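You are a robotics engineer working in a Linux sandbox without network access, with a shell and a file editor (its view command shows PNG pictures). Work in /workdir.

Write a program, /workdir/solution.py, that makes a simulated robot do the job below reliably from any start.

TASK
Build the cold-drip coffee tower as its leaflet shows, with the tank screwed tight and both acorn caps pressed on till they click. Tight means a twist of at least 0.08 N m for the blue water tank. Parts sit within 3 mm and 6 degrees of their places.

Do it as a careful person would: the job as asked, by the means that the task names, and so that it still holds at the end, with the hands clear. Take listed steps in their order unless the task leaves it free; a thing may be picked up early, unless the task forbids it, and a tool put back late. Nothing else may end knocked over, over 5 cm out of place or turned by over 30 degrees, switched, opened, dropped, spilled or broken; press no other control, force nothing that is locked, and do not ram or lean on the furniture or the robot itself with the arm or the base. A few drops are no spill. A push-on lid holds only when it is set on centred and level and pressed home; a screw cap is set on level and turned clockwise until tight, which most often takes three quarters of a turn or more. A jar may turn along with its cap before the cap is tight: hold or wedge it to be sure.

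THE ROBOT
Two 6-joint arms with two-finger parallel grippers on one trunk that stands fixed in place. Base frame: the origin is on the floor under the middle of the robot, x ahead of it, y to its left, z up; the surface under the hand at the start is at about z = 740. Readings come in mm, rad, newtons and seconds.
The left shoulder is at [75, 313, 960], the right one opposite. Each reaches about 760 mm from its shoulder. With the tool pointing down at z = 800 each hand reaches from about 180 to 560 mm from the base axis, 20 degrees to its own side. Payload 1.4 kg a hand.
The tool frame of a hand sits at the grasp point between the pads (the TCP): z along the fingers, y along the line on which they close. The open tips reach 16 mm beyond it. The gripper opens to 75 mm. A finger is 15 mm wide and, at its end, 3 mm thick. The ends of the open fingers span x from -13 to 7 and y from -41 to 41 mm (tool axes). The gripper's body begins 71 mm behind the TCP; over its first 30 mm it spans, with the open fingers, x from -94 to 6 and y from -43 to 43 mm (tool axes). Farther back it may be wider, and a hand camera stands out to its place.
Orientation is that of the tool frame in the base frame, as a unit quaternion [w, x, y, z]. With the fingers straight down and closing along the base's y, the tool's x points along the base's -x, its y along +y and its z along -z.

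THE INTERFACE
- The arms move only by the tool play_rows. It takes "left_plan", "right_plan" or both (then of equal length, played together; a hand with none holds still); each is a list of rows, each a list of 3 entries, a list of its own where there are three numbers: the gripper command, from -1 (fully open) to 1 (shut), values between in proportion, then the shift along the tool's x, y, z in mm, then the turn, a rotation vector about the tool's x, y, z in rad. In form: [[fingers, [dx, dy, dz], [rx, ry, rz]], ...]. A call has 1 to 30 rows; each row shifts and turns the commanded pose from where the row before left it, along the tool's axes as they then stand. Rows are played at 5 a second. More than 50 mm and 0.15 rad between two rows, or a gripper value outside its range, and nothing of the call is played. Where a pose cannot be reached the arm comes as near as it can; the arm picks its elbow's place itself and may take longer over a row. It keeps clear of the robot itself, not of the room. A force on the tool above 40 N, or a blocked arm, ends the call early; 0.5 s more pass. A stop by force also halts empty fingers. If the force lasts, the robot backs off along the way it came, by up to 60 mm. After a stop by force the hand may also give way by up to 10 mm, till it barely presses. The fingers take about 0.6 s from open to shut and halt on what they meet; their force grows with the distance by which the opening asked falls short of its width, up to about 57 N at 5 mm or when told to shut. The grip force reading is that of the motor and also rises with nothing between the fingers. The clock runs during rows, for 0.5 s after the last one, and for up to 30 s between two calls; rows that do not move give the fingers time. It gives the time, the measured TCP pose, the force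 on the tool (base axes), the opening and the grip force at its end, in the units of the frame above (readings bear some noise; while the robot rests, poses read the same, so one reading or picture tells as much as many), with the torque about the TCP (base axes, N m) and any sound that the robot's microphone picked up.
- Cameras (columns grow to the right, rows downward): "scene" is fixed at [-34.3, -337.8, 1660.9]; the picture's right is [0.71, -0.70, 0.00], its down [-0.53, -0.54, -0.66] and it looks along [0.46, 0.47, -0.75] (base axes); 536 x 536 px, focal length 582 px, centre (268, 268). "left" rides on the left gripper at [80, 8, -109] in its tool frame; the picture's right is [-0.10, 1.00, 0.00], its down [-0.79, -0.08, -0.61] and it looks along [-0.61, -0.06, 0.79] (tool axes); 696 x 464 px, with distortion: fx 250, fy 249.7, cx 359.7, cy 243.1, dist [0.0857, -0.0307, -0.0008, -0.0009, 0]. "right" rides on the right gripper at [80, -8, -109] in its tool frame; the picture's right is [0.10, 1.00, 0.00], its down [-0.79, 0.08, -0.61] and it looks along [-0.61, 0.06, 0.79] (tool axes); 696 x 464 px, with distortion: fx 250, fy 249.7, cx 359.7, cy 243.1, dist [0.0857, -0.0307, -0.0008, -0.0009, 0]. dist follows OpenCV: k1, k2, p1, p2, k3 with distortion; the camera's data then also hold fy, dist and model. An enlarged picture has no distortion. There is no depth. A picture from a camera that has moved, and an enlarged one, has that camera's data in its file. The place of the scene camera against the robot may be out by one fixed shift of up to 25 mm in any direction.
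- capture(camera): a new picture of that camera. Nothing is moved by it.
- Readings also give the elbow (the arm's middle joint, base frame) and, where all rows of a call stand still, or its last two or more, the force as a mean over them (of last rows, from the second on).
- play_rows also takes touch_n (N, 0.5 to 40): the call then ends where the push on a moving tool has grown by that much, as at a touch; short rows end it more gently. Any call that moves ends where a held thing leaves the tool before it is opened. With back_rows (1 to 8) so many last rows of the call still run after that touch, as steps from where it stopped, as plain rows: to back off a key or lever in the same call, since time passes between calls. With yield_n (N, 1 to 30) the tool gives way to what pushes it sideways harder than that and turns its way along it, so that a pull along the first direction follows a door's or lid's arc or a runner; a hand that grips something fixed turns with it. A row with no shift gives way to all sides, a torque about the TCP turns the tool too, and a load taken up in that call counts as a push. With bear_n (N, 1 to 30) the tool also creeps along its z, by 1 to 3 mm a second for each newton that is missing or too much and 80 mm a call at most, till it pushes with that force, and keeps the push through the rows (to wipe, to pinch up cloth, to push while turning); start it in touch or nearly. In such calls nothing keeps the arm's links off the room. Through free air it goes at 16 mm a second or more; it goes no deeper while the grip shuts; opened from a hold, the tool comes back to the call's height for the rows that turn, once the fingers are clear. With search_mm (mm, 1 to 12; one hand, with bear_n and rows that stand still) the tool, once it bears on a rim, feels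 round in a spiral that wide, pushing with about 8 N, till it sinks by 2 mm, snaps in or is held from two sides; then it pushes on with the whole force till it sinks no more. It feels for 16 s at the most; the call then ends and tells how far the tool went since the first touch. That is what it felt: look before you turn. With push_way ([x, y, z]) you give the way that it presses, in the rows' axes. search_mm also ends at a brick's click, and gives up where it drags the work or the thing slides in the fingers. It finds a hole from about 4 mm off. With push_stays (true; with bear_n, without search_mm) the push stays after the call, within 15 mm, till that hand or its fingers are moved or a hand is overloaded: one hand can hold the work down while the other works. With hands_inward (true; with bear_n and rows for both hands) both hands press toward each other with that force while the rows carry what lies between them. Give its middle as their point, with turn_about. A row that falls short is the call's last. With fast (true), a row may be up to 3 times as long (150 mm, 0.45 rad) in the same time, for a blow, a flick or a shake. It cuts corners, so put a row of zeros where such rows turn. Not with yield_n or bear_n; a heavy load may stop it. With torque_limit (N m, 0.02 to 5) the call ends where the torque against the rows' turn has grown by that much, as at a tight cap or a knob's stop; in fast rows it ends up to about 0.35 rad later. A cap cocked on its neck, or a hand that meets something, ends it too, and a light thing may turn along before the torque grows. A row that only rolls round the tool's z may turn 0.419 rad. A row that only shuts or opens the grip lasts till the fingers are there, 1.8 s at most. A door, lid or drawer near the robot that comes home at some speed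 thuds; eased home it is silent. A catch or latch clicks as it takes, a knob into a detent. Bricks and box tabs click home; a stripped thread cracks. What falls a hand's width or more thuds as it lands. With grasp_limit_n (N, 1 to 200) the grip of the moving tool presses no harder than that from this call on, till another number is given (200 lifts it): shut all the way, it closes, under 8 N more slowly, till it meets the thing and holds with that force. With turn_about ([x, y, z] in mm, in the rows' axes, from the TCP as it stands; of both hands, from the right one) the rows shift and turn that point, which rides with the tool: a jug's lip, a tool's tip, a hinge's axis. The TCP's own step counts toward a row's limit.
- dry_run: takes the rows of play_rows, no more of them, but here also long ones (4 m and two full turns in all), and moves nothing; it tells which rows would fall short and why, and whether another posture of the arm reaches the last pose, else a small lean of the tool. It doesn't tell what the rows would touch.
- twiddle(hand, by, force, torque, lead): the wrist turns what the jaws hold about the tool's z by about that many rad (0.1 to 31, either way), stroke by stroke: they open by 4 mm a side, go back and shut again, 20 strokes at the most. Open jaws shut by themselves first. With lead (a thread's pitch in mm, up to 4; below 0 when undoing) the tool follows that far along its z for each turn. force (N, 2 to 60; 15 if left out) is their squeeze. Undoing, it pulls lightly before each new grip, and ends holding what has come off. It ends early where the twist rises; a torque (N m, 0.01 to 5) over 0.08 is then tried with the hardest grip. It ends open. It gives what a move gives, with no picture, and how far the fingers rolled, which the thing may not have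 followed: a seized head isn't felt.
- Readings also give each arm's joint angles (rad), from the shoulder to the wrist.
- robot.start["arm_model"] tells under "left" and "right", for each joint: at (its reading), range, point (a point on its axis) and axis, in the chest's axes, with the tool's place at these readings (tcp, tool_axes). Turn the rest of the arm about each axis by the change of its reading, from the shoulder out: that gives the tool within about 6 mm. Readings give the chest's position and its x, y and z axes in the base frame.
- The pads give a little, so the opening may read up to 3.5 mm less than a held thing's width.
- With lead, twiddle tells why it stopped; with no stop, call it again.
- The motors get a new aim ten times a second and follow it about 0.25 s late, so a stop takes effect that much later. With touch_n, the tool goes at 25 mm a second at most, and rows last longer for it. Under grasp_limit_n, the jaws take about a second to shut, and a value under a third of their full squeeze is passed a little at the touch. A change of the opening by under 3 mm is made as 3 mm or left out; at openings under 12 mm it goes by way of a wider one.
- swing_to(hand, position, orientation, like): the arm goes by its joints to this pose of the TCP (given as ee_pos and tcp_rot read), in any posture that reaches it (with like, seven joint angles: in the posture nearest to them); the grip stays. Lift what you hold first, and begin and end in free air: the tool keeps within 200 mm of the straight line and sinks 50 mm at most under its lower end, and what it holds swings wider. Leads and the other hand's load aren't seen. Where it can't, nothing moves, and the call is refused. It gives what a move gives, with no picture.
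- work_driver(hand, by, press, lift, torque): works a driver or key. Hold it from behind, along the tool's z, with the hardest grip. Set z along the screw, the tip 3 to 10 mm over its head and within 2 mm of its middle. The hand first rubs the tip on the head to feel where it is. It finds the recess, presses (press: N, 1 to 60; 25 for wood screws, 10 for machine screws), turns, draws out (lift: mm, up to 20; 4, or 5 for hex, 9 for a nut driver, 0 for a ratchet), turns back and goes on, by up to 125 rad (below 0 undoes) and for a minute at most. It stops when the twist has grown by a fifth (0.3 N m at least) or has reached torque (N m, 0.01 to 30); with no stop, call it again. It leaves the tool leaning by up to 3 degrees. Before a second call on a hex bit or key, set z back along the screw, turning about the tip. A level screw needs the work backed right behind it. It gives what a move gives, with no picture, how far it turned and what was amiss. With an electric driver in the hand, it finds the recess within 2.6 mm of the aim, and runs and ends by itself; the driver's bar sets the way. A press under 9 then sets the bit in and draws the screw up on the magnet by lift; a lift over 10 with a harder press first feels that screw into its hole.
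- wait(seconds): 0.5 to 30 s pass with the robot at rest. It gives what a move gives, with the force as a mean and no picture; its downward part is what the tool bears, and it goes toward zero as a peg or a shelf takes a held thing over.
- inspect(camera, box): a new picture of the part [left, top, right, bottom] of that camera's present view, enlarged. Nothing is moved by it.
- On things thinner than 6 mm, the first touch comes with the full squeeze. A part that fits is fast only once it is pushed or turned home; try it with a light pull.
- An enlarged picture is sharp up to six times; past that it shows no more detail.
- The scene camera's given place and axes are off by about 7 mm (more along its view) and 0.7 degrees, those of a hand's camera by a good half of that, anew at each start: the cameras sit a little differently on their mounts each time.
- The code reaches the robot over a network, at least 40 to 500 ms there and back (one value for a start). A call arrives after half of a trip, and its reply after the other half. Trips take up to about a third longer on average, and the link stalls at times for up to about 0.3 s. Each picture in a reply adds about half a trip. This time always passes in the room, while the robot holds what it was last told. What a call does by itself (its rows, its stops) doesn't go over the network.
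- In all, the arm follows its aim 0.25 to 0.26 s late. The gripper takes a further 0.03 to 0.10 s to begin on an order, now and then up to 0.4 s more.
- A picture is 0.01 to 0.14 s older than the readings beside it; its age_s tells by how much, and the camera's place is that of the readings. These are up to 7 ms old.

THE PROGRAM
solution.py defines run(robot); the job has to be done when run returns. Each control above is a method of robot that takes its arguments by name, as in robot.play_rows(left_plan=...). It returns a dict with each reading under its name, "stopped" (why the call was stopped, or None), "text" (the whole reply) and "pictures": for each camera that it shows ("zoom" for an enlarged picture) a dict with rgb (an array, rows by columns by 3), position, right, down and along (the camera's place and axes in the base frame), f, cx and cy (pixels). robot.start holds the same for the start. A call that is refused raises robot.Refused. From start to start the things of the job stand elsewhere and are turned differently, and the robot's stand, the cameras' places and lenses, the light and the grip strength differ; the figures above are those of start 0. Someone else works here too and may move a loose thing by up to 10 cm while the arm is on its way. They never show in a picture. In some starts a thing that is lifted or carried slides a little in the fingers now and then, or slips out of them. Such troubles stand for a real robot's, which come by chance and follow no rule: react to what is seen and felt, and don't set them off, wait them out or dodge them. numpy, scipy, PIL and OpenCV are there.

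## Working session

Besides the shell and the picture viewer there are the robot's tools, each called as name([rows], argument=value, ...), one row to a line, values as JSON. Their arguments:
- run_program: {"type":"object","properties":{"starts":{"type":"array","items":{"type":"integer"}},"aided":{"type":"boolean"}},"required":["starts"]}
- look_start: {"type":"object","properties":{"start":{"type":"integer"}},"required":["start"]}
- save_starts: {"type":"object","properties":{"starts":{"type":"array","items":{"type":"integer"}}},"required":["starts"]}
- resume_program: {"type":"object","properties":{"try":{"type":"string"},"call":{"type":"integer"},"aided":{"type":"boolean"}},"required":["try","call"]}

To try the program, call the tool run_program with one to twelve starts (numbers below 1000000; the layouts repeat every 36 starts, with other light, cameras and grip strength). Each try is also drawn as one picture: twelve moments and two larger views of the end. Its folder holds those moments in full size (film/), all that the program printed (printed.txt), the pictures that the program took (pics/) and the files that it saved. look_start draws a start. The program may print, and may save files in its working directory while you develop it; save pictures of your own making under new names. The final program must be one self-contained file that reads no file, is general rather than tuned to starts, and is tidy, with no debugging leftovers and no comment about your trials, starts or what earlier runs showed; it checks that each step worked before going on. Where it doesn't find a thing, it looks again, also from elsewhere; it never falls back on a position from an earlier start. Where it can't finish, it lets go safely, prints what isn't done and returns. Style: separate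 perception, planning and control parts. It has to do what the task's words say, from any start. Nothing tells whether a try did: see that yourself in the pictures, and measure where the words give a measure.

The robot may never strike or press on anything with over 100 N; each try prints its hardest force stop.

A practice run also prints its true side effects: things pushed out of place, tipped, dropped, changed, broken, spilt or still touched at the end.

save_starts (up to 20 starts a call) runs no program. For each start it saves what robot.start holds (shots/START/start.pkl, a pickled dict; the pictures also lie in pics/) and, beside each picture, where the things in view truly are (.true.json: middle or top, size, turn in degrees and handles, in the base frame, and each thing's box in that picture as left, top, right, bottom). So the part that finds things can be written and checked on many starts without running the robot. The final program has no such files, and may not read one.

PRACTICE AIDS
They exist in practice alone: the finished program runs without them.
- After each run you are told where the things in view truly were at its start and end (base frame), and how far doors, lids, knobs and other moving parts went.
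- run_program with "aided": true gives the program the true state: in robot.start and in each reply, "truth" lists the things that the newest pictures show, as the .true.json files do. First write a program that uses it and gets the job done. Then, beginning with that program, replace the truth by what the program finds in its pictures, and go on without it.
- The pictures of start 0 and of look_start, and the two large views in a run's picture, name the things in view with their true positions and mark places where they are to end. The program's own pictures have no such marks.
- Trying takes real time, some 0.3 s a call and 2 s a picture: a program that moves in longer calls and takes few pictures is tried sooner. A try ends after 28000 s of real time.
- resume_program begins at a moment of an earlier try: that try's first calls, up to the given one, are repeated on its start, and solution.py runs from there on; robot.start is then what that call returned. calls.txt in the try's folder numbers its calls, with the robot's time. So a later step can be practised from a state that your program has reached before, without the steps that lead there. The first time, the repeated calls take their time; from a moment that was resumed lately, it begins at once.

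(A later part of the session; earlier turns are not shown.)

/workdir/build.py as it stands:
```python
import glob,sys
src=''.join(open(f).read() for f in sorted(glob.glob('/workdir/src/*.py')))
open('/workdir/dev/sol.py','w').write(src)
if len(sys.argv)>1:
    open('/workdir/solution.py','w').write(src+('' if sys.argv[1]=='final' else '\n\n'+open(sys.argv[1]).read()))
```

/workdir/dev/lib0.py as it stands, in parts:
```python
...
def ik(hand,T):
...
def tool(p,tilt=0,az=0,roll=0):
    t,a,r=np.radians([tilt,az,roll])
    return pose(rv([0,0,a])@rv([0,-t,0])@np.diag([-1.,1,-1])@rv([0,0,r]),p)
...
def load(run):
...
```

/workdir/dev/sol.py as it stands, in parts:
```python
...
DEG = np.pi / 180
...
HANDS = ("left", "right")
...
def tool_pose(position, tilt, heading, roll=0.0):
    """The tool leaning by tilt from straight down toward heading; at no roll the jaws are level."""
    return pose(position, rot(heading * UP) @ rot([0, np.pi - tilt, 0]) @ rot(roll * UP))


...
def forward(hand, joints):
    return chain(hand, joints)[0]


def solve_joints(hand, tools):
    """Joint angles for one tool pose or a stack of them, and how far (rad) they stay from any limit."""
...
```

View /workdir/start0/pics/000_scene.png

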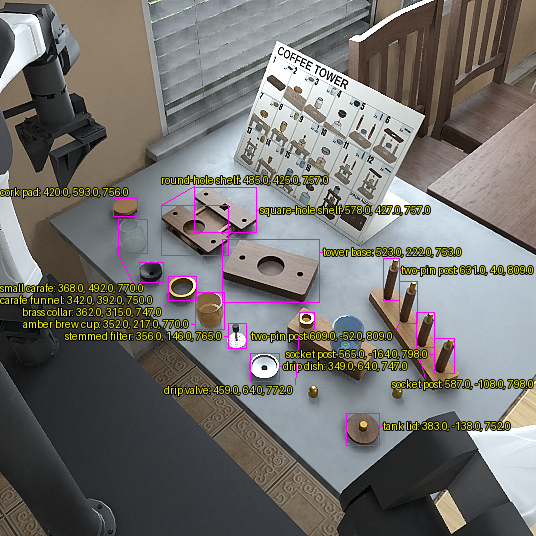

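```bash
cd /workdir && cat dev/sfm.py dev/fitkin.py dev/dims.py dev/plot.py mont.py
```

```text
import sys; sys.path.insert(0,'/workdir/dev')
from lib0 import *
import cv2
from scipy.sparse import coo_matrix
from scipy.sparse.csgraph import connected_components
def views(run,h):
    out=[];last=None
    for e in load(run):
        if h+'_ee_pos' in e['r']: last=e
        if e['name']=='inspect' and e['kw']['camera']==h and e['kw']['box']==[0,0,696,464]:
            p=e['r']['pictures']['zoom']
            out.append(dict(p=p,q=readq(last['r'],h),T=readpose(last['r'],h),C=campose(p),cmd=last['tag']['cmd'],r=last['r'],im=cv2.imread(p['file'])))
    return out
def skew(v):
    S=np.zeros(v.shape[:-1]+(3,3));S[...,0,1]=-v[...,2];S[...,0,2]=v[...,1];S[...,1,0]=v[...,2];S[...,1,2]=-v[...,0];S[...,2,0]=-v[...,1];S[...,2,1]=v[...,0];return S
def tracks(V):
    g=np.array([cv2.cvtColor(v['im'],cv2.COLOR_BGR2GRAY) for v in V])
    mask=(np.percentile(g,80,axis=0)>95).astype(np.uint8);mask=cv2.erode(mask,np.ones((13,13),np.uint8))
    sift=cv2.SIFT_create(1500,contrastThreshold=0.015,enable_precise_upscale=True)
    off=0
    for v,im in zip(V,g):
        k,d=sift.detectAndCompute(im,mask);p=v['p']
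        v['x']=(np.array([a.pt for a in k])+0.5-[p['cx'],p['cy']])/p['f'];v['d']=np.sqrt(d/d.sum(1,keepdims=True));v['off']=off;off+=len(k)
    E=[]
    for i,a in enumerate(V):
        for j in range(i):
            b=V[j]
            S=a['d']@b['d'].T;m=S.argmax(1);s=np.partition(S,-2,axis=1)[:,-2:]
            ok=((1-s[:,1])<0.55*(1-s[:,0]))&(S.argmax(0)[m]==np.arange(len(m)))
            ia=np.nonzero(ok)[0];ib=m[ok]
            if len(ia)<25: continue
            Em,inl=cv2.findEssentialMat(a['x'][ia],b['x'][ib],np.eye(3),cv2.USAC_MAGSAC,0.999,0.7/240)
            if inl is None or inl.sum()<20: continue
            inl=inl.ravel()>0
            E.append(np.c_[ia[inl]+a['off'],ib[inl]+b['off']])
    E=np.vstack(E)
    n,lab=connected_components(coo_matrix((np.ones(len(E)),(E[:,0],E[:,1])),(off,off)),directed=False)
    cam=np.concatenate([np.full(len(v['x']),i) for i,v in enumerate(V)]);x=np.vstack([v['x'] for v in V])
    cnt=np.bincount(lab);ok=cnt[lab]>=3
    _,pt=np.unique(lab[ok],return_inverse=True)
    return cam[ok],pt,x[ok]
def ba(V,cam,pt,x):
    C=np.array([v['C'] for v in V]);C0=C.copy();n=len(V);m=pt.max()+1
    for c in C: c[:3,:3]=Rot.from_matrix(c[:3,:3]).as_matrix()
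    d=np.einsum('nij,nj->ni',C[cam,:3,:3],np.c_[x,np.ones(len(x))]);d/=np.linalg.norm(d,axis=1,keepdims=True)
    X=np.zeros((m,3));np.add.at(X,pt,C[cam,:3,3]+d*600);X/=np.bincount(pt)[:,None]
    K=np.zeros(4)
    for it in range(70):
        s=max(0.5,60*0.8**it)/240
        Rt=C[cam,:3,:3].transpose(0,2,1);Y=np.einsum('nij,nj->ni',Rt,X[pt]-C[cam,:3,3]);bad=Y[:,2]<30;Y[bad,2]=30
        u=Y[:,:2]/Y[:,2:];r2=(x**2).sum(1,keepdims=True);r=x*(1+K[[0,3]])+K[1:3]-u
        w=(1/(1+(r**2).sum(1)/s**2)*~bad)*(240/0.3)**2
        P=np.zeros((len(x),2,3));P[:,0,0]=P[:,1,1]=1/Y[:,2];P[:,:,2]=-u/Y[:,2:]
        JX=P@Rt;JC=np.concatenate([-P,P@skew(Y)],2)
        J=np.zeros((len(x),2,6*n+4))
        for k in range(6): J[np.arange(len(x)),:,6*cam+k]=JC[:,:,k]
        J[:,0,-4]=-x[:,0];J[:,0,-3]=-1;J[:,1,-2]=-1;J[:,1,-1]=-x[:,1]
        Jw=J*w[:,None,None]
        U=J.reshape(-1,6*n+4).T@Jw.reshape(-1,6*n+4);gU=Jw.reshape(-1,6*n+4).T@r.ravel()
        Vv=np.zeros((m,3,3));np.add.at(Vv,pt,np.einsum('nki,nkj,n->nij',JX,JX,w));Vv+=np.eye(3)*(1e-6+1e-4*np.trace(Vv,axis1=1,axis2=2)[:,None,None]*(10 if it<10 else 0.1 if it<25 else 1e-3))
        gV=np.zeros((m,3));np.add.at(gV,pt,np.einsum('nki,nk,n->ni',JX,r,w))
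        W=np.zeros((m,6*n+4,3));np.add.at(W,pt,np.einsum('nki,nkj->nij',Jw,JX))
        pw=np.r_[np.tile([1/20**2]*3+[1/0.2**2]*3,n),[1e12 if it<30 or not FREE else 1]*4]
        e0=np.r_[np.concatenate([np.r_[(inv(c)@c0)[:3,3],vr((inv(c)@c0)[:3,:3])] for c,c0 in zip(C,C0)]),-K]
        U+=np.diag(pw);gU+=pw*e0
        Vi=np.linalg.inv(Vv);WV=W@Vi
        S=U-np.tensordot(WV,W,axes=([0,2],[0,2]));dc=np.linalg.solve(S,gU-np.einsum('mij,mj->i',WV,gV))
        X+=np.einsum('mij,mj->mi',Vi,gV-np.einsum('mij,i->mj',W,dc))
        for i in range(n): C[i]=C[i]@pose(rv(dc[6*i+3:6*i+6]),dc[6*i:6*i+3])
        K+=dc[-4:]
    e=np.linalg.norm(r,axis=1)*240
    print('obs',len(x),'median px',np.median(e),'inl',(e<1).mean(),'K',K*[100,240,240,100],'per cam',np.bincount(cam[e<1],minlength=n))
    return C,X,np.bincount(cam[e<1],minlength=n)
FREE=False
if __name__=='__main__':
    run,h=sys.argv[1:3];FREE=len(sys.argv)>3
    V=views(run,h);cam,pt,x=tracks(V);C,X,cnt=ba(V,cam,pt,x)
    for v,c,k in zip(V,C,cnt):
        v['Ct']=c;v['cnt']=k;v.pop('im');v.pop('d')
    pickle.dump((V,X),open(f'{run}/sfm_{h}.pkl','wb'))
import sys; sys.path.insert(0,'/workdir/dev')
from lib0 import *
from scipy.optimize import least_squares
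run,h=sys.argv[1:3]
V,X=pickle.load(open(f'{run}/sfm_{h}.pkl','rb'))
M=[inv(v['T'])@v['C'] for v in V]
print('mount',np.mean([m[:3,3] for m in M],0),np.std([m[:3,3] for m in M],0))
M0=pose(Rot.from_matrix([m[:3,:3] for m in M]).mean().as_matrix(),np.mean([m[:3,3] for m in M],0))
print(repr(M0),vr(M0[:3,:3]).tolist())
for v in V:
    v['qc']=ik(h,v['C']@inv(M0))
print('q from cam - q read',np.mean([v['qc']-v['q'] for v in V],0)*1000,np.std([v['qc']-v['q'] for v in V],0)*1000)
def res(p,model):
    G=pose(rv(p[:3]),p[3:6]);s=1+p[6];Mm=M0@pose(rv(p[7:10]),p[10:13]);o=[]
    for v in V:
        Ct=v['Ct'].copy();Ct[:3,3]=(Ct[:3,3]-[300,300,1000])*s;Ct=G@Ct;Ct[:3,3]+=[300,300,1000]
        D=inv(model(v,p[13:])@Mm)@Ct
        o.append(np.r_[D[:3,3],vr(D[:3,:3])*200])
    return np.r_[np.ravel(o),p[:3]*10,p[3:6]*.05,p[7:10]*70,p[10:13]*0.1,p[13:]*5]
def m0(v,p): return fk(h,v['qc'])
def m1(v,p): return fk(h,v['qc']+p[:6])
def m2(v,p): return fk(h,v['qc']+p[:6]+p[6:12]*(v['qc']-np.mean([u['qc'] for u in V],0)))
for m,n in [(m0,0),(m1,6),(m2,12)]:
    s=least_squares(res,np.zeros(13+n),args=(m,),loss='soft_l1')
    r=s.fun[:6*len(V)].reshape(-1,6)
    print(m.__name__,'rms',r.std(0)*[1,1,1,.286,.286,.286],'\n  G',np.degrees(s.x[:3]),s.x[3:7],'mount',np.degrees(s.x[7:10]),s.x[10:13],'p',np.degrees(s.x[13:]))
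def grav(q):
    s=SIDE[h];a=q[1]+q[2];b=a+q[3];Y=rv([0,0,-s*q[0]]);S=np.array([60,300*s,960.])
    P2=S+Y@[20,0,0];P3=P2+Y@[264*np.sin(q[1]),0,264*np.cos(q[1])];P4=P3+Y@[245*np.sin(a)-60*np.cos(a),0,245*np.cos(a)+60*np.sin(a)]
    T=fk(h,q);W=(T@[-44,0,-166.3,1])[:3];y=Y[:,1];n=Y@[-np.cos(b),0,np.sin(b)]*s
    ms=[(1.47,(P2+P3)/2),(0.98,(P3+P4)/2),(0.47,(P4*.3+W*.7)+n*s*30),(0.4,(T@[-44,0,-130,1])[:3]),(0.7,(T@[-30,0,-85,1])[:3])]
    J=[(P2,y),(P3,y),(P4,y),(W,n),(W,-s*T[:3,2])]
    return np.array([0]+[sum(np.cross(c-p,[0,0,-m*9.81e-3])@ax for m,c in ms[i:]) for i,(p,ax) in enumerate(J)])
for v in V: v['g']=grav(v['qc'])
def m3(v,p): return fk(h,v['qc']+p[:6]+p[6:12]*v['g'])
s=least_squares(res,np.zeros(25),args=(m3,),loss='soft_l1');p=s.x
r=s.fun[:6*len(V)].reshape(-1,6)
print('m3 rms',r.std(0)*[1,1,1,.286,.286,.286],'\n  G',np.degrees(s.x[:3]),s.x[3:7],'mount',np.degrees(s.x[7:10]),s.x[10:13],'p',np.degrees(s.x[13:]))
G=pose(rv(p[:3]),p[3:6]);sc=1+p[6];Mm=M0@pose(rv(p[7:10]),p[10:13])
Xw=((X-[300,300,1000])*sc)@G[:3,:3].T+G[:3,3]+[300,300,1000]
for z0,tol in [(0,70),(740,15)]:
    P=Xw[(abs(Xw[:,2]-z0)<tol)&(Xw[:,0]<800)&(abs(Xw[:,1])<1000)&(Xw[:,0]>-800)]
    f=least_squares(lambda a:a[0]+(P[:,0]-450)*a[1]+(P[:,1]-200)*a[2]-P[:,2],[z0,0,0],loss='cauchy',f_scale=tol/15)
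    print('plane',z0,len(P),f.x*[1,57.3,57.3],np.median(abs(f.fun)))
D=[]
for v in V:
    Ct=v['Ct'].copy();Ct[:3,3]=(Ct[:3,3]-[300,300,1000])*sc;Ct=G@Ct;Ct[:3,3]+=[300,300,1000]
    D.append(ik(h,Ct@inv(Mm))-v['qc']);v['e']=(Ct@inv(Mm))[:3,3]-v['T'][:3,3]
print('tcp err',np.mean([v['e'] for v in V],0),np.std([v['e'] for v in V],0))
D=np.degrees(D)
import cv2
def plot(cols,out):
    W=260;im=np.full((len(cols)*200,6*W,3),255,np.uint8)
    for i,(name,x) in enumerate(cols):
        for j in range(6):
            a=x[:,j];b=D[:,j]
            cv2.rectangle(im,(j*W,i*200),(j*W+W,i*200+200),(0,0,0))
            for u,v in zip((a-a.min())/(np.ptp(a)+1e-9),(b-b.min())/np.ptp(b)): cv2.circle(im,(int(j*W+10+u*(W-20)),int(i*200+190-v*165)),2,(255,0,0),-1)
            cv2.putText(im,f'{name}{j+1} {a.min():.2f}..{a.max():.2f} | {b.min():.2f}..{b.max():.2f}',(j*W+3,i*200+14),0,0.42,(0,0,0))
    cv2.imwrite(out,im)
Q=np.array([v['qc'] for v in V])
plot([('q',Q),('g',np.array([v['g'] for v in V])),('e',np.array([ik(h,v['cmd']) for v in V])-Q),('dq',np.r_[np.zeros((1,6)),np.diff(Q,axis=0)])],'tmp/m.png')
import sys; sys.path.insert(0,'/workdir/dev')
from sol import *
import lib0, json, pickle
from scipy.optimize import least_squares
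def dome(r,z,h): return [(r*np.cos(a),z+h*np.sin(a)) for a in np.radians([0,15,30,45,60,75])]+[(0,z+h)]
M={
'tower base':(lambda L,W,c,hx,hr,rr:Plate(L,W,26,c,[(-hx,hr,16,0),(hx,hr,16,0),(0,rr,18,0)]),[180,100,8,62,5.7,28.3]),
'round-hole shelf':(lambda L,W,c,hx,hr,rr:Plate(L,W,10,c,[(-hx,hr,10,0),(hx,hr,10,0),(0,rr,10,0)]),[160,58,6,62,5.7,25]),
'square-hole shelf':(lambda L,W,c,hx,hr,rr:Plate(L,W,10,c,[(-hx,hr,10,0),(hx,hr,10,0),(0,rr,10,1)]),[160,48,6,62,5.7,10]),
'cork pad':(lambda R,a,b:Lathe([(0,0),(R-a,0),(R,a),(R,9-b),(R-b,9),(0,9)]),[27.5,2,1]),
'small carafe':(lambda R,a,z1,rn,z2,ri:Lathe([(0,0),(R-a,0),(R,a),(R,z1),(rn,z2),(rn,60),(ri,60),(ri,z2),(R-3,z1),(R-3,4),(0,4)]),[27.5,2.5,42,21,55,17.7]),
'carafe funnel':(lambda R,rs,zs,rh,zh,a:Lathe([(rh,0),(rs-a,0),(rs,a),(rs,zs),(R,zs),(R,20),(rh,zh)]),[23,17,7,4.5,10,1.5]),
'brass collar':(lambda R,rs,zs,rt,ri,zi,a:Lathe([(ri,0),(rs-a,0),(rs,a),(rs,zs),(R,zs),(R,15),(rt,15),(ri,zi)]),[28,24,7,22.5,20.7,12,1.5]),
'amber brew cup':(lambda R,rs,zs,ri,a:Lathe([(0,0),(rs-a,0),(rs,a),(rs,zs),(R,zs),(R,60),(ri,60),(ri,zs+3),(rs-2,zs+3),(rs-2,4),(0,4)]),[26,20,24,22.7,2]),
'stemmed filter':(lambda R,h,rs,zk,rk,b:Lathe([(0,0),(R-1,0),(R,1),(R,h),(rs,h),(rs,zk),(rk,zk),(rk,50-b),(rk-b,50),(0,50)]),[17.5,3,2.6,36,6,1]),
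'drip dish':(lambda R,rs,zs,ri,zi,rh,zh,a:Lathe([(rh,0),(rs-a,0),(rs,a),(rs,zs),(R,zs),(R,15),(ri,15),(ri,zi),(rh,zh)]),[26,22,6,23,8,6,5,1.5]),
'tank lid':(lambda R,rs,zs,h,b,rk,c:Lathe([(0,0),(rs-1.5,0),(rs,1.5),(rs,zs),(R,zs),(R,h-b),(R-b,h),(rk,h),(rk,24-c),(rk-c,24),(0,24)]),[28,24,6,12,1.5,7,1.5]),
'two-pin post':(lambda R,z0,z1,rp,c:Lathe([(0,0),(4,0),(4,z0),(R,z0),(R,z1),(rp,z1),(rp,122-c),(rp-c,122),(0,122)]),[9,14,98,5,1.5]),
'socket post':(lambda R,z1,rp,c:Lathe([(0,16),(R,16),(R,z1),(rp,z1),(rp,105-c),(rp-c,105),(0,105)]),[9,85,5,1.5]),
'drip valve':(lambda R,z0,ri,zi:Lathe([(0,z0),(R,z0),(R,46),(ri,46),(ri,zi),(0,zi)]),[14,30,9.5,34]),
}
def proj(p,C,X):
    Y=apply(inverse(C),X);return Y[:,:2]/Y[:,2:]*p['f']+[p['cx']-.5,p['cy']-.5]
def model(shape,T,p,C,solids,step=1.2):
    E=shape.edges(apply(inverse(T),C[:3,3]),step);X=apply(T,E[:,:3])
    u=proj(p,C,X);t=unit(proj(p,C,X+E[:,3:]@T[:3,:3].T*.1)-u)
    ok=~hidden(X,C[:3,3],solids)&(u>3).all(1)&(u<np.array(p['im'].shape[1::-1])-4).all(1)
    return u[ok],np.c_[-t[:,1],t[:,0]][ok]
def find(im,u,n,w):
    o=np.arange(-w-2,w+3.);t=np.c_[n[:,1],-n[:,0]];S=0
    for k in(-2,0,2):
        P=(u[:,None]+o[None,:,None]*n[:,None]+k*t[:,None]).astype(np.float32);S=S+cv2.remap(im,P[...,0],P[...,1],cv2.INTER_LINEAR,borderMode=cv2.BORDER_REPLICATE)/3
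    g=norm(S[:,2:]-S[:,:-2])/2;a,b,c=g[:,:-2],g[:,1:-1],g[:,2:];o=o[2:-2]
    sc=((b>a)&(b>=c)&(b>2))*b**.7*np.exp(-(o/w)**2*1.5);k=sc.argmax(1);i=np.arange(len(u))
    d=o[k]+.5*(a-c)[i,k]/np.minimum((a-2*b+c)[i,k],-1e-6)
    return d,sc[i,k]>0
def coarse(im,u,n,w):
    gx=cv2.Sobel(im,-1,1,0)/8;gy=cv2.Sobel(im,-1,0,1)/8;a=(gx*gx).sum(2);b=(gy*gy).sum(2);c=(gx*gy).sum(2)
    F=cv2.GaussianBlur(np.dstack([a-b,2*c])/(a+b+25)[...,None],(0,0),1.5);F=cv2.copyMakeBorder(F,w,w,w,w,0)
    Tm=np.zeros(im.shape[:2]+(2,),np.float32);ui=np.rint(u).astype(int);np.add.at(Tm,(ui[:,1],ui[:,0]),np.c_[n[:,0]**2-n[:,1]**2,2*n[:,0]*n[:,1]])
    R=cv2.matchTemplate(F,Tm,cv2.TM_CCORR);return np.array(cv2.minMaxLoc(R)[3])-w
if __name__=='__main__':
  views={}
  for run in ['runs/004_start0','runs/004_start1']:
    L=lib0.load(run);truth=[e for e in L if e['name']=='capture'][0]['r']['truth']
    Z=[e['r']['pictures']['zoom'] for e in L if e['name']=='inspect' and e['kw']['camera']=='scene']
    C=lib0.campose(Z[0]);C[:3,:3]=Rotation.from_matrix(C[:3,:3]).as_matrix();obs=[]
    for t,p in zip(truth,Z):
        p['im']=cv2.GaussianBlur(cv2.imread(p['file']).astype(np.float32),(0,0),.8);t['T']=pose([*t['centre'][:2],t['foot_top_z'][0]],t['yaw']*DEG*UP);f,x=M[t['name']];t['s']=f(*x)
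        u,n=model(t['s'],t['T'],p,C,[(t['s'],t['T'])]);d=coarse(p['im'],u,n,130)
        obs.append(proj(p,C,[t['centre']])[0]+d)
    s=least_squares(lambda x:np.concatenate([proj(p,C@pose(x[:3],x[3:]),[t['centre']])[0]-o for t,p,o in zip(truth,Z,obs)]),np.zeros(6),loss='soft_l1',x_scale=[1,1,1,.001,.001,.001])
    print(s.x[:3],s.x[3:]/DEG,np.median(abs(s.fun)));C=C@pose(s.x[:3],s.x[3:]);np.save(run+'/scene.npy',C)
    for t,p in zip(truth,Z): views.setdefault(t['name'],[]).append((t,p,C,[(o['s'],o['T']) for o in truth if o is not t]))
  from scipy.spatial import cKDTree
  tiles=[]
  for name,V in views.items():
    f,x0=M[name];k=len(x0);x=np.r_[x0,np.zeros(4*len(V))];x0=x.copy()
    def models(x,step=1.2):
        sh=f(*x[:k]);out=[]
        for i,(t,p,C,sol) in enumerate(V):
            d=x[k+4*i:k+4*i+4];T=t['T']@pose(d[:3],d[3]/100*UP*isinstance(sh,Plate));out.append(model(sh,T,p,C,sol+[(sh,T)],step))
        return out
    for w in [7,6,5,4,3,3,2,2]:
        m0=models(x);r=[];ok=[]
        for (u,n),v in zip(m0,V):
            d,o=find(v[1]['im'],u,n,w) if len(u) else (np.zeros(0),np.zeros(0,bool));r.append(d);ok.append(o)
        r=np.concatenate(r);ok=np.concatenate(ok);J=[]
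        def offs(m1): return np.concatenate([((u1[cKDTree(u1).query(u)[1]]-u)*n).sum(1) if len(u) else np.zeros(0) for (u,n),(u1,_) in zip(m0,m1)])
        for j in range(len(x)): J.append(offs(models(x+np.eye(len(x))[j]*.05))/.05)
        J=np.array(J).T;wt=ok/(1+(r/(w/4))**2)*(abs(J).max(1)<9)
        x=x+np.linalg.solve(J.T@(J*wt[:,None])+np.eye(len(x))*3,J.T@(wt*r)+.5*(x0-x))
    print(name,dict(zip(f.__code__.co_varnames,x[:k].round(2).tolist())),'inl %.2f'%np.mean(ok&(abs(r)<1)))
    for (u,n),v in zip(models(x),V):
        if not len(u): continue
        im=cv2.imread(v[1]['file']);c=(u.min(0)+u.max(0))/2;h=np.ptp(u,axis=0).max()*.58;s=200/h
        im=cv2.warpAffine(im,np.array([[s,0,200-s*c[0]],[0,s,200-s*c[1]]]),(400,400),flags=cv2.INTER_CUBIC)
        for a in (u-c)*s+200: cv2.circle(im,(int(a[0]*16),int(a[1]*16)),12,(0,255,0),-1,cv2.LINE_AA,4)
        if name in('small carafe','carafe funnel','brass collar','amber brew cup','drip dish','tank lid'): tiles.append(im)
  cv2.imwrite('tmp/m.png',np.vstack([np.hstack(tiles[i:i+4]) for i in range(0,12,4)]))
import cv2, numpy as np
def plot(panels,out,cols=6,W=270,H=230):
    rows=(len(panels)+cols-1)//cols
    im=np.full((rows*H,cols*W,3),255,np.uint8)
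    colors=[(255,0,0),(0,0,255),(0,160,0),(0,160,200),(200,0,200),(0,0,0)]
    for k,(title,series) in enumerate(panels):
        x0,y0=(k%cols)*W,(k//cols)*H
        xs=np.concatenate([s[0] for s in series]);ys=np.concatenate([s[1] for s in series])
        f=lambda x,y:np.c_[x0+8+(np.array(x)-xs.min())/(np.ptp(xs)+1e-9)*(W-16),y0+H-8-(np.array(y)-ys.min())/(np.ptp(ys)+1e-9)*(H-28)].astype(np.int32)
        cv2.rectangle(im,(x0,y0),(x0+W,y0+H),(0,0,0))
        if ys.min()<0<ys.max(): cv2.polylines(im,[f([xs.min(),xs.max()],[0,0])],False,(200,200,200))
        for s,c in zip(series,colors*9):
            P=f(s[0],s[1])
            if len(s)<3: cv2.polylines(im,[P],False,c,1,cv2.LINE_AA)
            for p in P: cv2.circle(im,tuple(int(a) for a in p),2,c,-1)
        cv2.putText(im,f'{title} x{xs.min():.3g}..{xs.max():.3g} y{ys.min():.3g}..{ys.max():.3g}',(x0+3,y0+13),0,0.42,(0,0,0))
    cv2.imwrite(out,im)
import sys
from PIL import Image
def mont(files, out, cols=3, scale=1.0):
    ims=[Image.open(f).convert('RGB') for f in files]
    ims=[i.resize((int(i.width*scale),int(i.height*scale)),Image.LANCZOS) for i in ims]
    w=max(i.width for i in ims);h=max(i.height for i in ims)
    rows=(len(ims)+cols-1)//cols
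    M=Image.new('RGB',(w*cols,h*rows))
    for k,i in enumerate(ims): M.paste(i,((k%cols)*w,(k//cols)*h))
    M.save(out)
if __name__=='__main__':
    mont(sys.argv[4:],sys.argv[1],int(sys.argv[2]),float(sys.argv[3]))
```

```bash
cd /workdir && ls runs/004_start0 runs/004_start0/pics | head -100; cat shots/0/pics/*scene.true.json | head -c 3000; ls tmp | head -100
```

```text
runs/004_start0:
calls.txt
film
film.png
log.pkl
pics
printed.txt
scene.npy
sfm_left.pkl
sfm_right.pkl
solution.py

runs/004_start0/pics:
000_left.json
000_left.png
000_right.json
000_right.png
000_scene.json
000_scene.png
003_scene.json
003_scene.png
004_zoom.json
004_zoom.png
005_zoom.json
005_zoom.png
006_zoom.json
006_zoom.png
007_zoom.json
007_zoom.png
008_zoom.json
008_zoom.png
009_zoom.json
009_zoom.png
010_zoom.json
010_zoom.png
011_zoom.json
011_zoom.png
012_zoom.json
012_zoom.png
013_zoom.json
013_zoom.png
014_zoom.json
014_zoom.png
015_zoom.json
015_zoom.png
016_zoom.json
016_zoom.png
017_zoom.json
017_zoom.png
018_zoom.json
018_zoom.png
019_zoom.json
019_zoom.png
022_zoom.json
022_zoom.png
024_zoom.json
024_zoom.png
027_zoom.json
027_zoom.png
029_zoom.json
029_zoom.png
032_zoom.json
032_zoom.png
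034_zoom.json
034_zoom.png
036_zoom.json
036_zoom.png
039_zoom.json
039_zoom.png
041_zoom.json
041_zoom.png
044_zoom.json
044_zoom.png
046_zoom.json
046_zoom.png
049_zoom.json
049_zoom.png
051_zoom.json
051_zoom.png
054_zoom.json
054_zoom.png
056_zoom.json
056_zoom.png
059_zoom.json
059_zoom.png
061_zoom.json
061_zoom.png
064_zoom.json
064_zoom.png
066_zoom.json
066_zoom.png
069_zoom.json
069_zoom.png
071_zoom.json
071_zoom.png
074_zoom.json
074_zoom.png
076_zoom.json
076_zoom.png
079_zoom.json
{"time_s": 0.0, "things": [{"name": "tower base", "centre": [523.0, 222.0, 753.0], "size": [180.0, 100.0, 26.0], "yaw": -66.0, "tilt": 0, "foot_top_z": [740.0, 766.0], "box": [222, 239, 319, 302]}, {"name": "cork pad", "centre": [420.0, 593.0, 756.0], "size": [55.0, 55.0, 9.0], "yaw": -96.0, "tilt": 0, "foot_top_z": [752.0, 761.0], "box": [113, 198, 137, 216]}, {"name": "small carafe", "centre": [368.0, 492.0, 770.0], "size": [55.0, 55.0, 60.0], "yaw": -67.0, "tilt": 0, "foot_top_z": [740.0, 800.0], "box": [118, 219, 147, 253]}, {"name": "carafe funnel", "centre": [342.0, 392.0, 750.0], "size": [46.0, 46.0, 20.0], "yaw": -96.0, "tilt": 0, "foot_top_z": [740.0, 760.0], "box": [139, 262, 163, 282]}, {"name": "two-pin post", "centre": [631.0, 4.0, 809.0], "size": [18.0, 18.0, 122.0], "yaw": -111.0, "tilt": 0, "foot_top_z": [748.0, 870.0], "box": [383, 258, 399, 300]}, {"name": "two-pin post", "centre": [609.0, -52.0, 809.0], "size": [18.0, 18.0, 122.0], "yaw": -111.0, "tilt": 0, "foot_top_z": [748.0, 870.0], "box": [399, 281, 417, 323]}, {"name": "round-hole shelf", "centre": [485.0, 425.0, 757.0], "size": [160.0, 58.0, 10.0], "yaw": -89.0, "tilt": 0, "foot_top_z": [752.0, 762.0], "box": [161, 205, 228, 255]}, {"name": "brass collar", "centre": [362.0, 315.0, 747.0], "size": [56.0, 56.0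, 15.0], "yaw": -90.0, "tilt": 0, "foot_top_z": [740.0, 755.0], "box": [168, 276, 196, 300]}, {"name": "amber brew cup", "centre": [352.0, 217.0, 770.0], "size": [52.0, 52.0, 60.0], "yaw": -115.0, "tilt": 0, "foot_top_z": [740.0, 800.0], "box": [195, 292, 224, 329]}, {"name": "stemmed filter", "centre": [356.0, 146.0, 765.0], "size": [35.0, 35.0, 50.0], "yaw": -86.0, "tilt": 0, "foot_top_z": [740.0, 790.0], "box": [228, 323, 246, 348]}, {"name": "drip dish", "centre": [349.0, 64.0, 747.0], "size": [52.0, 52.0, 15.0], "yaw": -58.0, "tilt": 0, "foot_top_z": [740.0, 755.0], "box": [250, 353, 279, 381]}, {"name": "socket post", "centre": [587.0, -108.0, 798.0], "size": [18.0, 18.0, 105.0], "yaw": -111.0, "tilt": 0, "foot_top_z": [746.0, 851.0], "box": [416, 312, 434, 347]}, {"name": "socket post", "centre": [565.0, -164.0, 798.0], "size": [18.0, 18.0, 105.0], "yaw": -111.0, "tilt": 0, "foot_top_z": [746.0, 851.0], "box": [434, 338, 454, 373]}, {"name": "square-hole shelf", "centre": [578.0, 427.0, 757.0], "size": [160.0, 48.0, 10.0], "yaw": -89.0, "tilt": 0, "foot_top_z": [752.0, 762.0], "box": [194, 187, 256, 232]}, {"name": "drip valve", "centre": [459.0, 64.0, 772.0], "size": [28.0, 28.0, 46.0], "yaw": -81.0, "tilt": 0, "foot_top_z": [749.0, 795.0], "box": [299, 312, 314, 329]}, {"name": "tank lid", "centre": [383.0, -138.0, 752.0], "size": [56.0, 56.0, 24.0], "yaw": -125.0, "tilt": 0, "foot_top_z": [740.0, 764.0], "box": [346, 413, 379, 445]}]}leaf.png
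m.png
m2.png
stitch.py
t.py
```

```bash
cd /workdir && python3 mont.py tmp/m.png 3 0.8 runs/004_start0/pics/{022,032,044,056,066,076}_zoom.png
```

```text
(no output)
```

View /workdir/tmp/m.png

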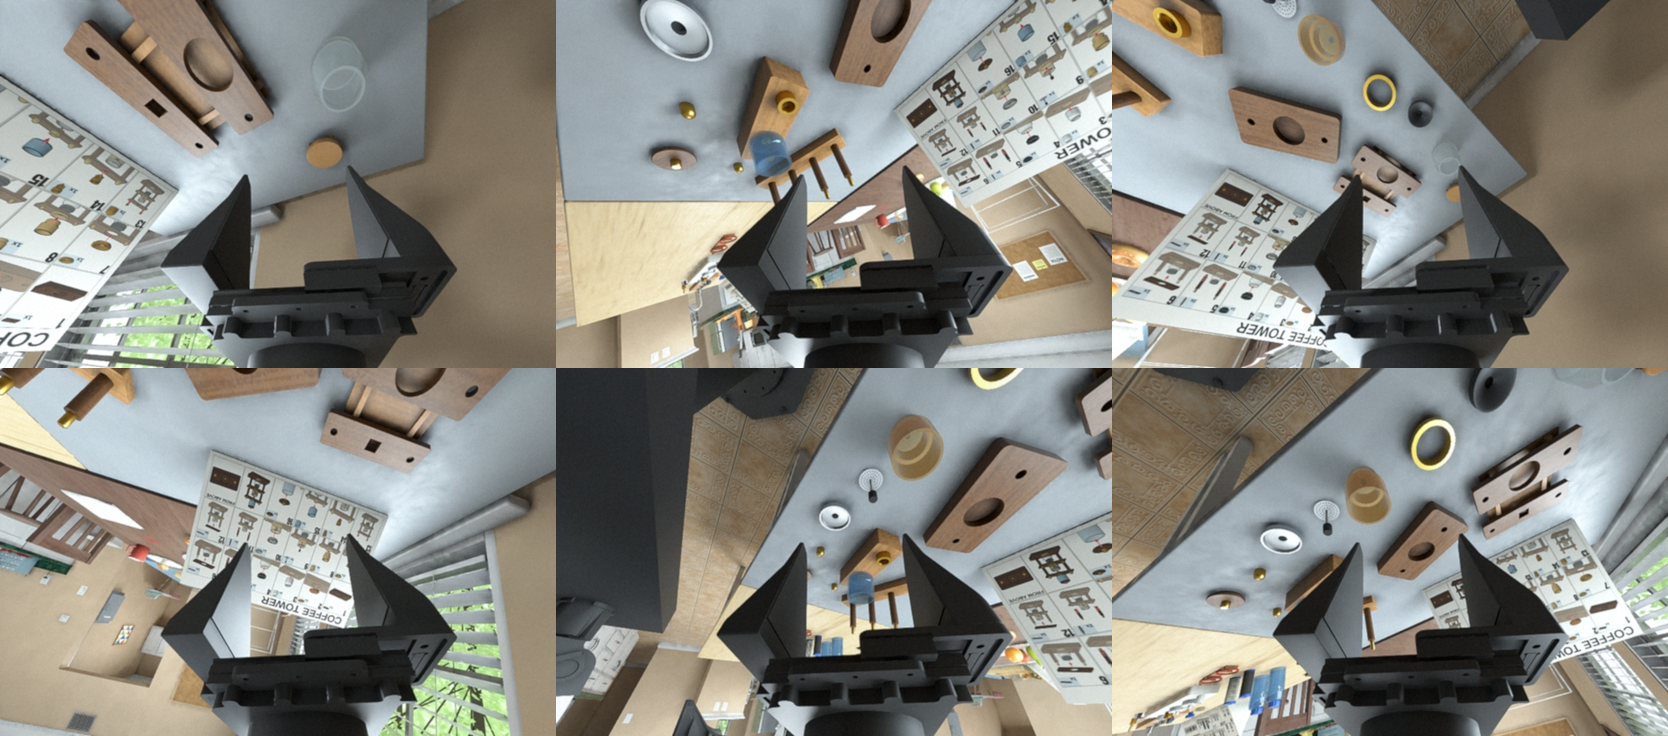

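View /workdir/tmp/leaf.png

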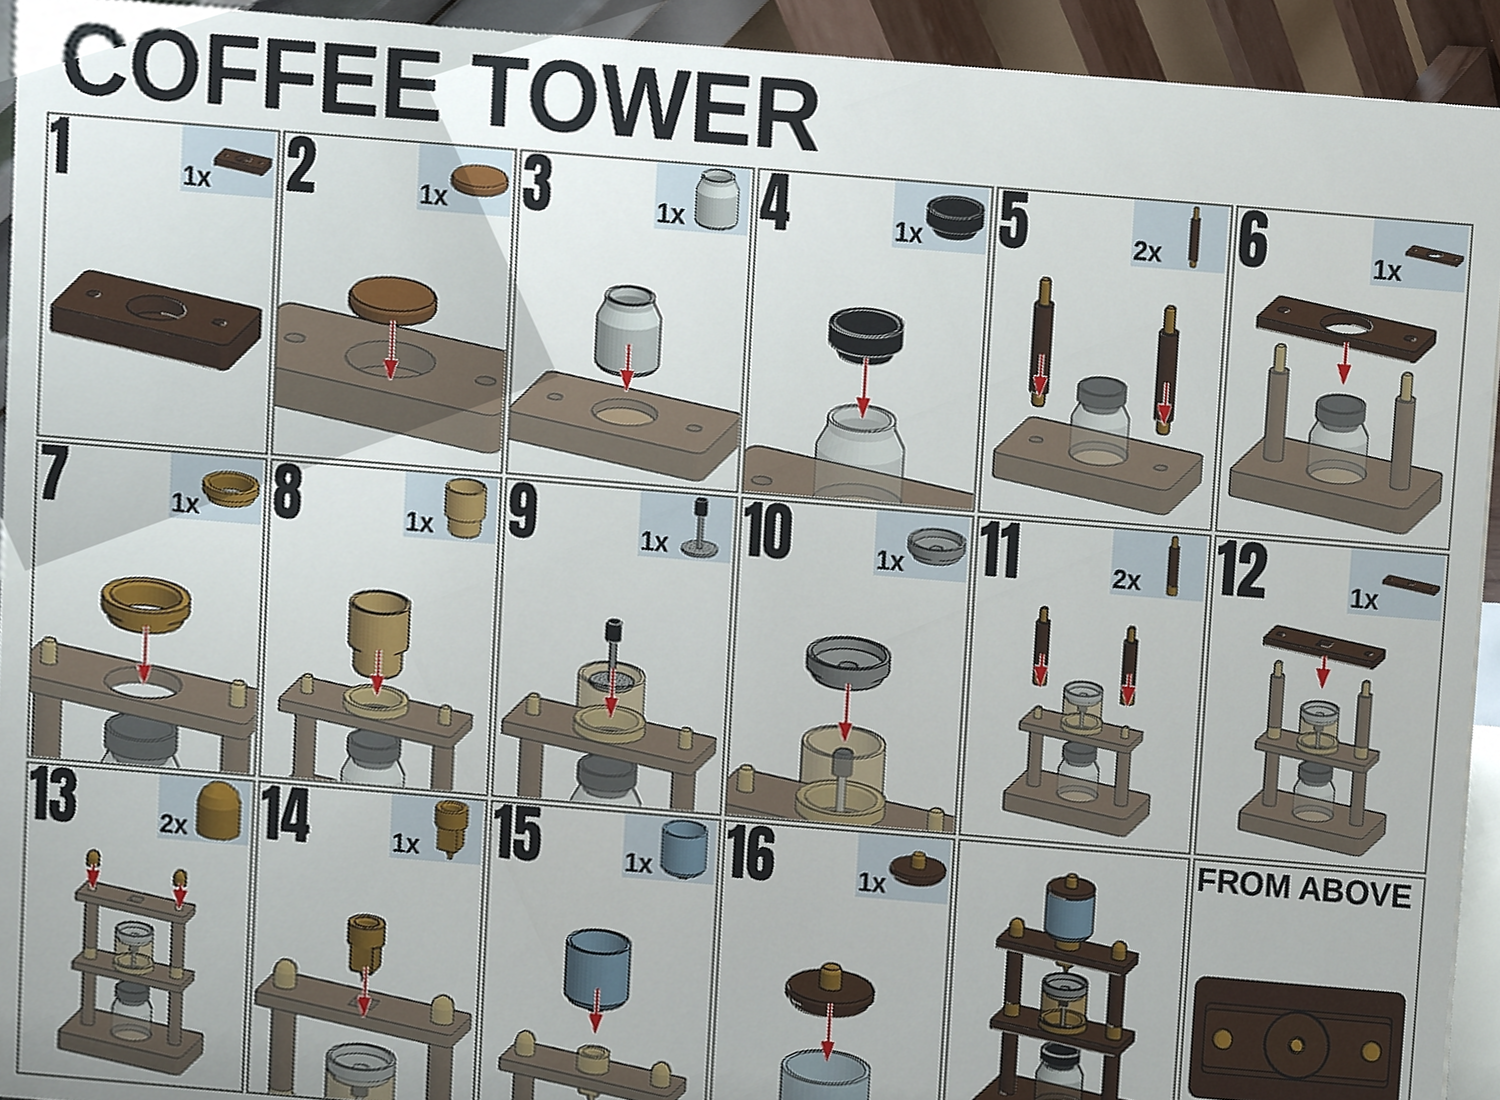

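```bash
cd /workdir && python3 mont.py tmp/m.png 5 0.5 $(for i in $(seq 0 19); do ls shots/$i/pics/*left.png; done) && cat dev/../runs/007_start1/solution.py | head -50
```

```text
import sys; sys.path.insert(0,'/workdir/dev')
from lib0 import *
def run(robot):
    sys.stdout=open('out.txt','w',buffering=1)
    robot=Rec(robot)
    L=Arm(robot,'left');R=Arm(robot,'right')
    R.jmove(tool([400,-500,1010],20,-30))
    p=robot.start['pictures']['scene'];C=inv(campose(p))
    def shot(P,half):
        X=C@P;u=p['f']*X[:2]/X[2]+268
        h=max(45,p['f']*half/X[2]);u=np.clip(u,h,536-h)
        robot.inspect(camera='scene',box=[int(u[0]-h),int(u[1]-h),int(u[0]+h),int(u[1]+h)])
    for az,w in [(-20,0),(-110,75),(-110,18),(70,18)]:
        T=tool([300,60,975],5,az)
        if ik('left',T) is None: T=tool([260,120,975],0,az)
        if ik('left',T) is None: print('no',az);continue
        L.jmove(T);L.grip(w)
        shot(L.T@[0,0,-110,1],150);shot(L.T@[0,0,-25,1],50)
        robot.inspect(camera='left',box=[260,140,460,340])
    L.grip(0)
    T=tool([530,200,800],30,-12);q0=ik('left',T)
    def at(d): return pose(T[:3,:3],T[:3,3]+d)
    def rep(n):
        print(n,(L.cmd[:3,3]-T[:3,3]).round(1),(L.T[:3,3]-T[:3,3]).round(1),'eq',((L.q-ik('left',L.cmd))*1000).round(0),L.r.get('left_mean force',L.r['left_wrist_force']),L.r['left_moment'],L.r['time_s'],[l for l in L.r['text'].split('\n') if not l.startswith(('left','right','chest','time'))])
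    L.jmove(at([0,0,100]));L.line(T);rep('down')
    for k in range(1,13):
        L.play([at([0,0,-15-5*k])]*3);rep('z')
        if L.r['stopped'] or L.r['left_wrist_force'][2]>28: break
    L.line(at([0,0,10]));rep('up')
    L.line(at([0,0,-60]),step=4,touch_n=4);rep('touch')
    L.play([L.cmd]*3);rep('still')
    L.line(at([0,0,-30]),hold=2);rep('up30')
    q=Rot.from_matrix(T[:3,:3]).as_quat()
    L.r=robot.swing_to(hand='left',position=T[:3,3].tolist(),orientation=[q[3],*q[:3]]);L.cmd=T;rep('swing')
    L.line(at([0,0,-20]));rep('down')
    for n in [5,15,25]:
        L.play([L.cmd]*15,bear_n=n,push_way=(T[:3,:3].T@[0,0,-1]).tolist());rep(f'bear{n}')
        L.play([L.cmd]*3);rep('still')
    L.line(at([0,0,10]),hold=2);rep('up30')
```

View /workdir/tmp/m.png

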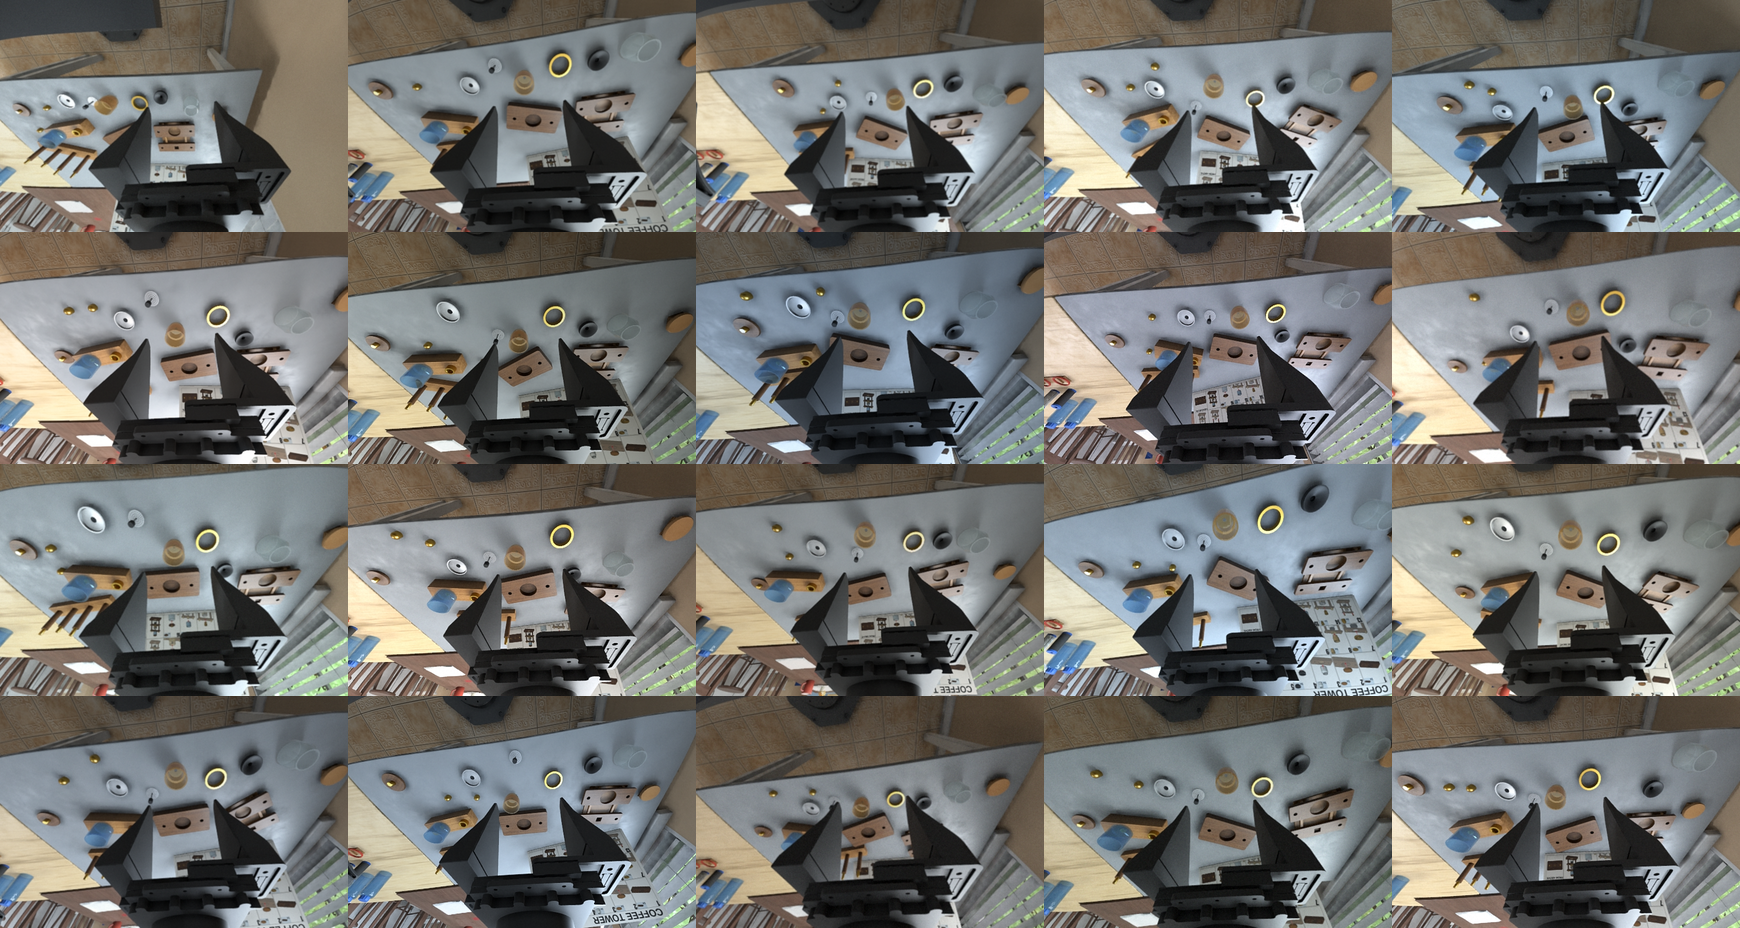

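```bash
cd /workdir && python3 build.py && cat > tmp/t.py <<'E'
import sys; sys.path.insert(0,'/workdir/dev')
from sol import *
import lib0
rng=np.random.default_rng(0);err=0
for h in HANDS:
  for i in range(300):
    p=rng.uniform([300,-300,760],[600,600,1050]);t,a,r=rng.uniform([0,-60,-30],[70,60,30])
    T=tool_pose(p,t*DEG,a*DEG,r*DEG);assert np.allclose(T,lib0.tool(p,t,a,r))
    q,room=solve_joints(h,T);q0=lib0.ik(h,T)
    assert (q0 is None)==(room<0),(q0,room)
    if room>0: err=max(err,abs(q-q0).max(),abs(forward(h,q)-T).max())
print(err)
S={'left':[(360,500,950,5,5,0),(470,460,960,20,50,-10),(330,380,1040,15,-15,15),(480,330,950,15,-40,-20),(380,270,940,0,20,0),(330,190,1030,25,15,-25),(480,140,960,15,25,20),(370,70,950,5,-35,0),(430,200,1060,35,-50,-30),(300,330,980,10,60,10)],
'right':[(340,-260,950,5,15,0),(480,-230,960,20,10,-15),(330,-160,1040,20,5,15),(500,-150,960,25,60,20),(380,-110,940,0,-15,0),(480,-50,960,20,-10,-20),(360,-10,1000,15,50,15),(460,30,970,25,10,0),(400,-200,1060,35,65,30),(300,-120,970,10,-25,-15)]}
for h in S:
  for s in S[h]:
    print(h,s,*solve_joints(h,tool_pose(s[:3],*np.radians(s[3:]))))
E
python3 tmp/t.py; python3 - <<'E'
import pickle
r=pickle.load(open('/workdir/shots/3/start.pkl','rb'))
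print({k:v for k,v in r['pictures']['left'].items() if k!='rgb'});print([k for k in r]);print(r['left_tcp_rot'],r['left_ee_pos'],r['left_joint angles'],r['chest position'],r['chest axes'])
E
```

```text
4.547473508864641e-13
left (360, 500, 950, 5, 5, 0) [-0.552  0.424  1.416  1.224  1.532 -0.463] 0.2938923356648397
left (470, 460, 960, 20, 50, -10) [-0.37   0.505  1.264  1.064  1.736  0.652] 0.2558914180870302
left (330, 380, 1040, 15, -15, 15) [-0.256 -0.029  1.601  1.342  1.442 -0.765] 0.1934363659237479
left (480, 330, 950, 15, -40, -20) [-0.102  0.577  1.183  1.197  1.384 -0.433] 0.2357170913089835
left (380, 270, 940, 0, 20, 0) [0.041 0.352 1.569 1.221 1.571 0.39 ] 0.31361552792390657
left (330, 190, 1030, 25, 15, -25) [ 0.41  -0.153  1.78   1.165  1.837  1.061] 0.37014380452344087
left (480, 140, 960, 15, 25, 20) [0.392 0.738 0.878 1.346 1.763 0.462] 0.15950763975549745
left (370, 70, 950, 5, -35, 0) [0.636 0.545 1.237 1.273 1.573 0.025] 0.24918686264916046
left (430, 200, 1060, 35, -50, -30) [ 0.106  0.193  1.358  1.125  1.161 -0.145] 0.2793340312071386
left (300, 330, 980, 10, 60, 10) [-0.149 -0.091  1.894  1.229  1.707  0.716] 0.3059237634415304
right (340, -260, 950, 5, 15, 0) [ 0.153  0.133  1.791  1.131  1.561 -0.108] 0.38772775068888243
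right (480, -230, 960, 20, 10, -15) [ 0.193  0.435  1.372  0.986  1.577 -0.245] 0.2828465338524496
right (330, -160, 1040, 20, 5, 15) [ 0.464 -0.02   1.603  1.232  1.697  0.618] 0.3027646749866728
right (500, -150, 960, 25, 60, 20) [ 0.256  0.639  1.067  1.12   1.265 -0.393] 0.20659287491243858
right (380, -110, 940, 0, -15, 0) [0.458 0.524 1.32  1.298 1.571 0.72 ] 0.2371843237444582
right (480, -50, 960, 20, -10, -20) [0.585 0.899 0.599 1.386 1.808 0.379] 0.08972769665872622
right (360, -10, 1000, 15, 50, 15) [0.741 0.52  1.074 1.287 1.537 0.134] 0.20854369327680536
right (460, 30, 970, 25, 10, 0) [0.72  0.903 0.566 1.293 1.792 0.503] 0.08144032004489457
right (400, -200, 1060, 35, 65, 30) [ 0.097  0.178  1.36   1.261  1.054 -0.422] 0.2737034138726451
right (300, -120, 970, 10, -25, -15) [0.624 0.143 1.693 1.22  1.723 0.792] 0.3154955252176357
{'position': array([ 237.7,  243.5, 1095.8]), 'right': array([0.0986, 0.9951, 0.005 ]), 'down': array([ 0.7854, -0.0809,  0.6136]), 'along': array([ 0.611 , -0.0565, -0.7896]), 'f': 250.0, 'cx': 359.7, 'cy': 243.1, 'fy': 249.7, 'dist': array([ 0.0857, -0.0307, -0.0008, -0.0009,  0.    ]), 'model': 'radial', 'age_s': 0.028}
['stopped', 'text', 'time_s', 'left_ee_pos', 'left_tcp_rot', 'left_wrist_force', 'left_moment', 'left_width', 'left_grip_force', 'left_joint angles', 'left_elbow', 'right_ee_pos', 'right_tcp_rot', 'right_wrist_force', 'right_moment', 'right_width', 'right_grip_force', 'right_joint angles', 'right_elbow', 'chest position', 'chest axes', 'pictures', 'arm_model']
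[0.0, 0.001, 1.0, 0.003] [316.9, 235.6, 987.1] [0.213, 0.134, 0.0, 1.653, 1.354, 1.576, 0.211] [0.1, 0.1, 960.2] [[1.0, -0.0004, 0.0], [0.0004, 1.0, 0.0], [0.0, 0.0, 1.0]]
```

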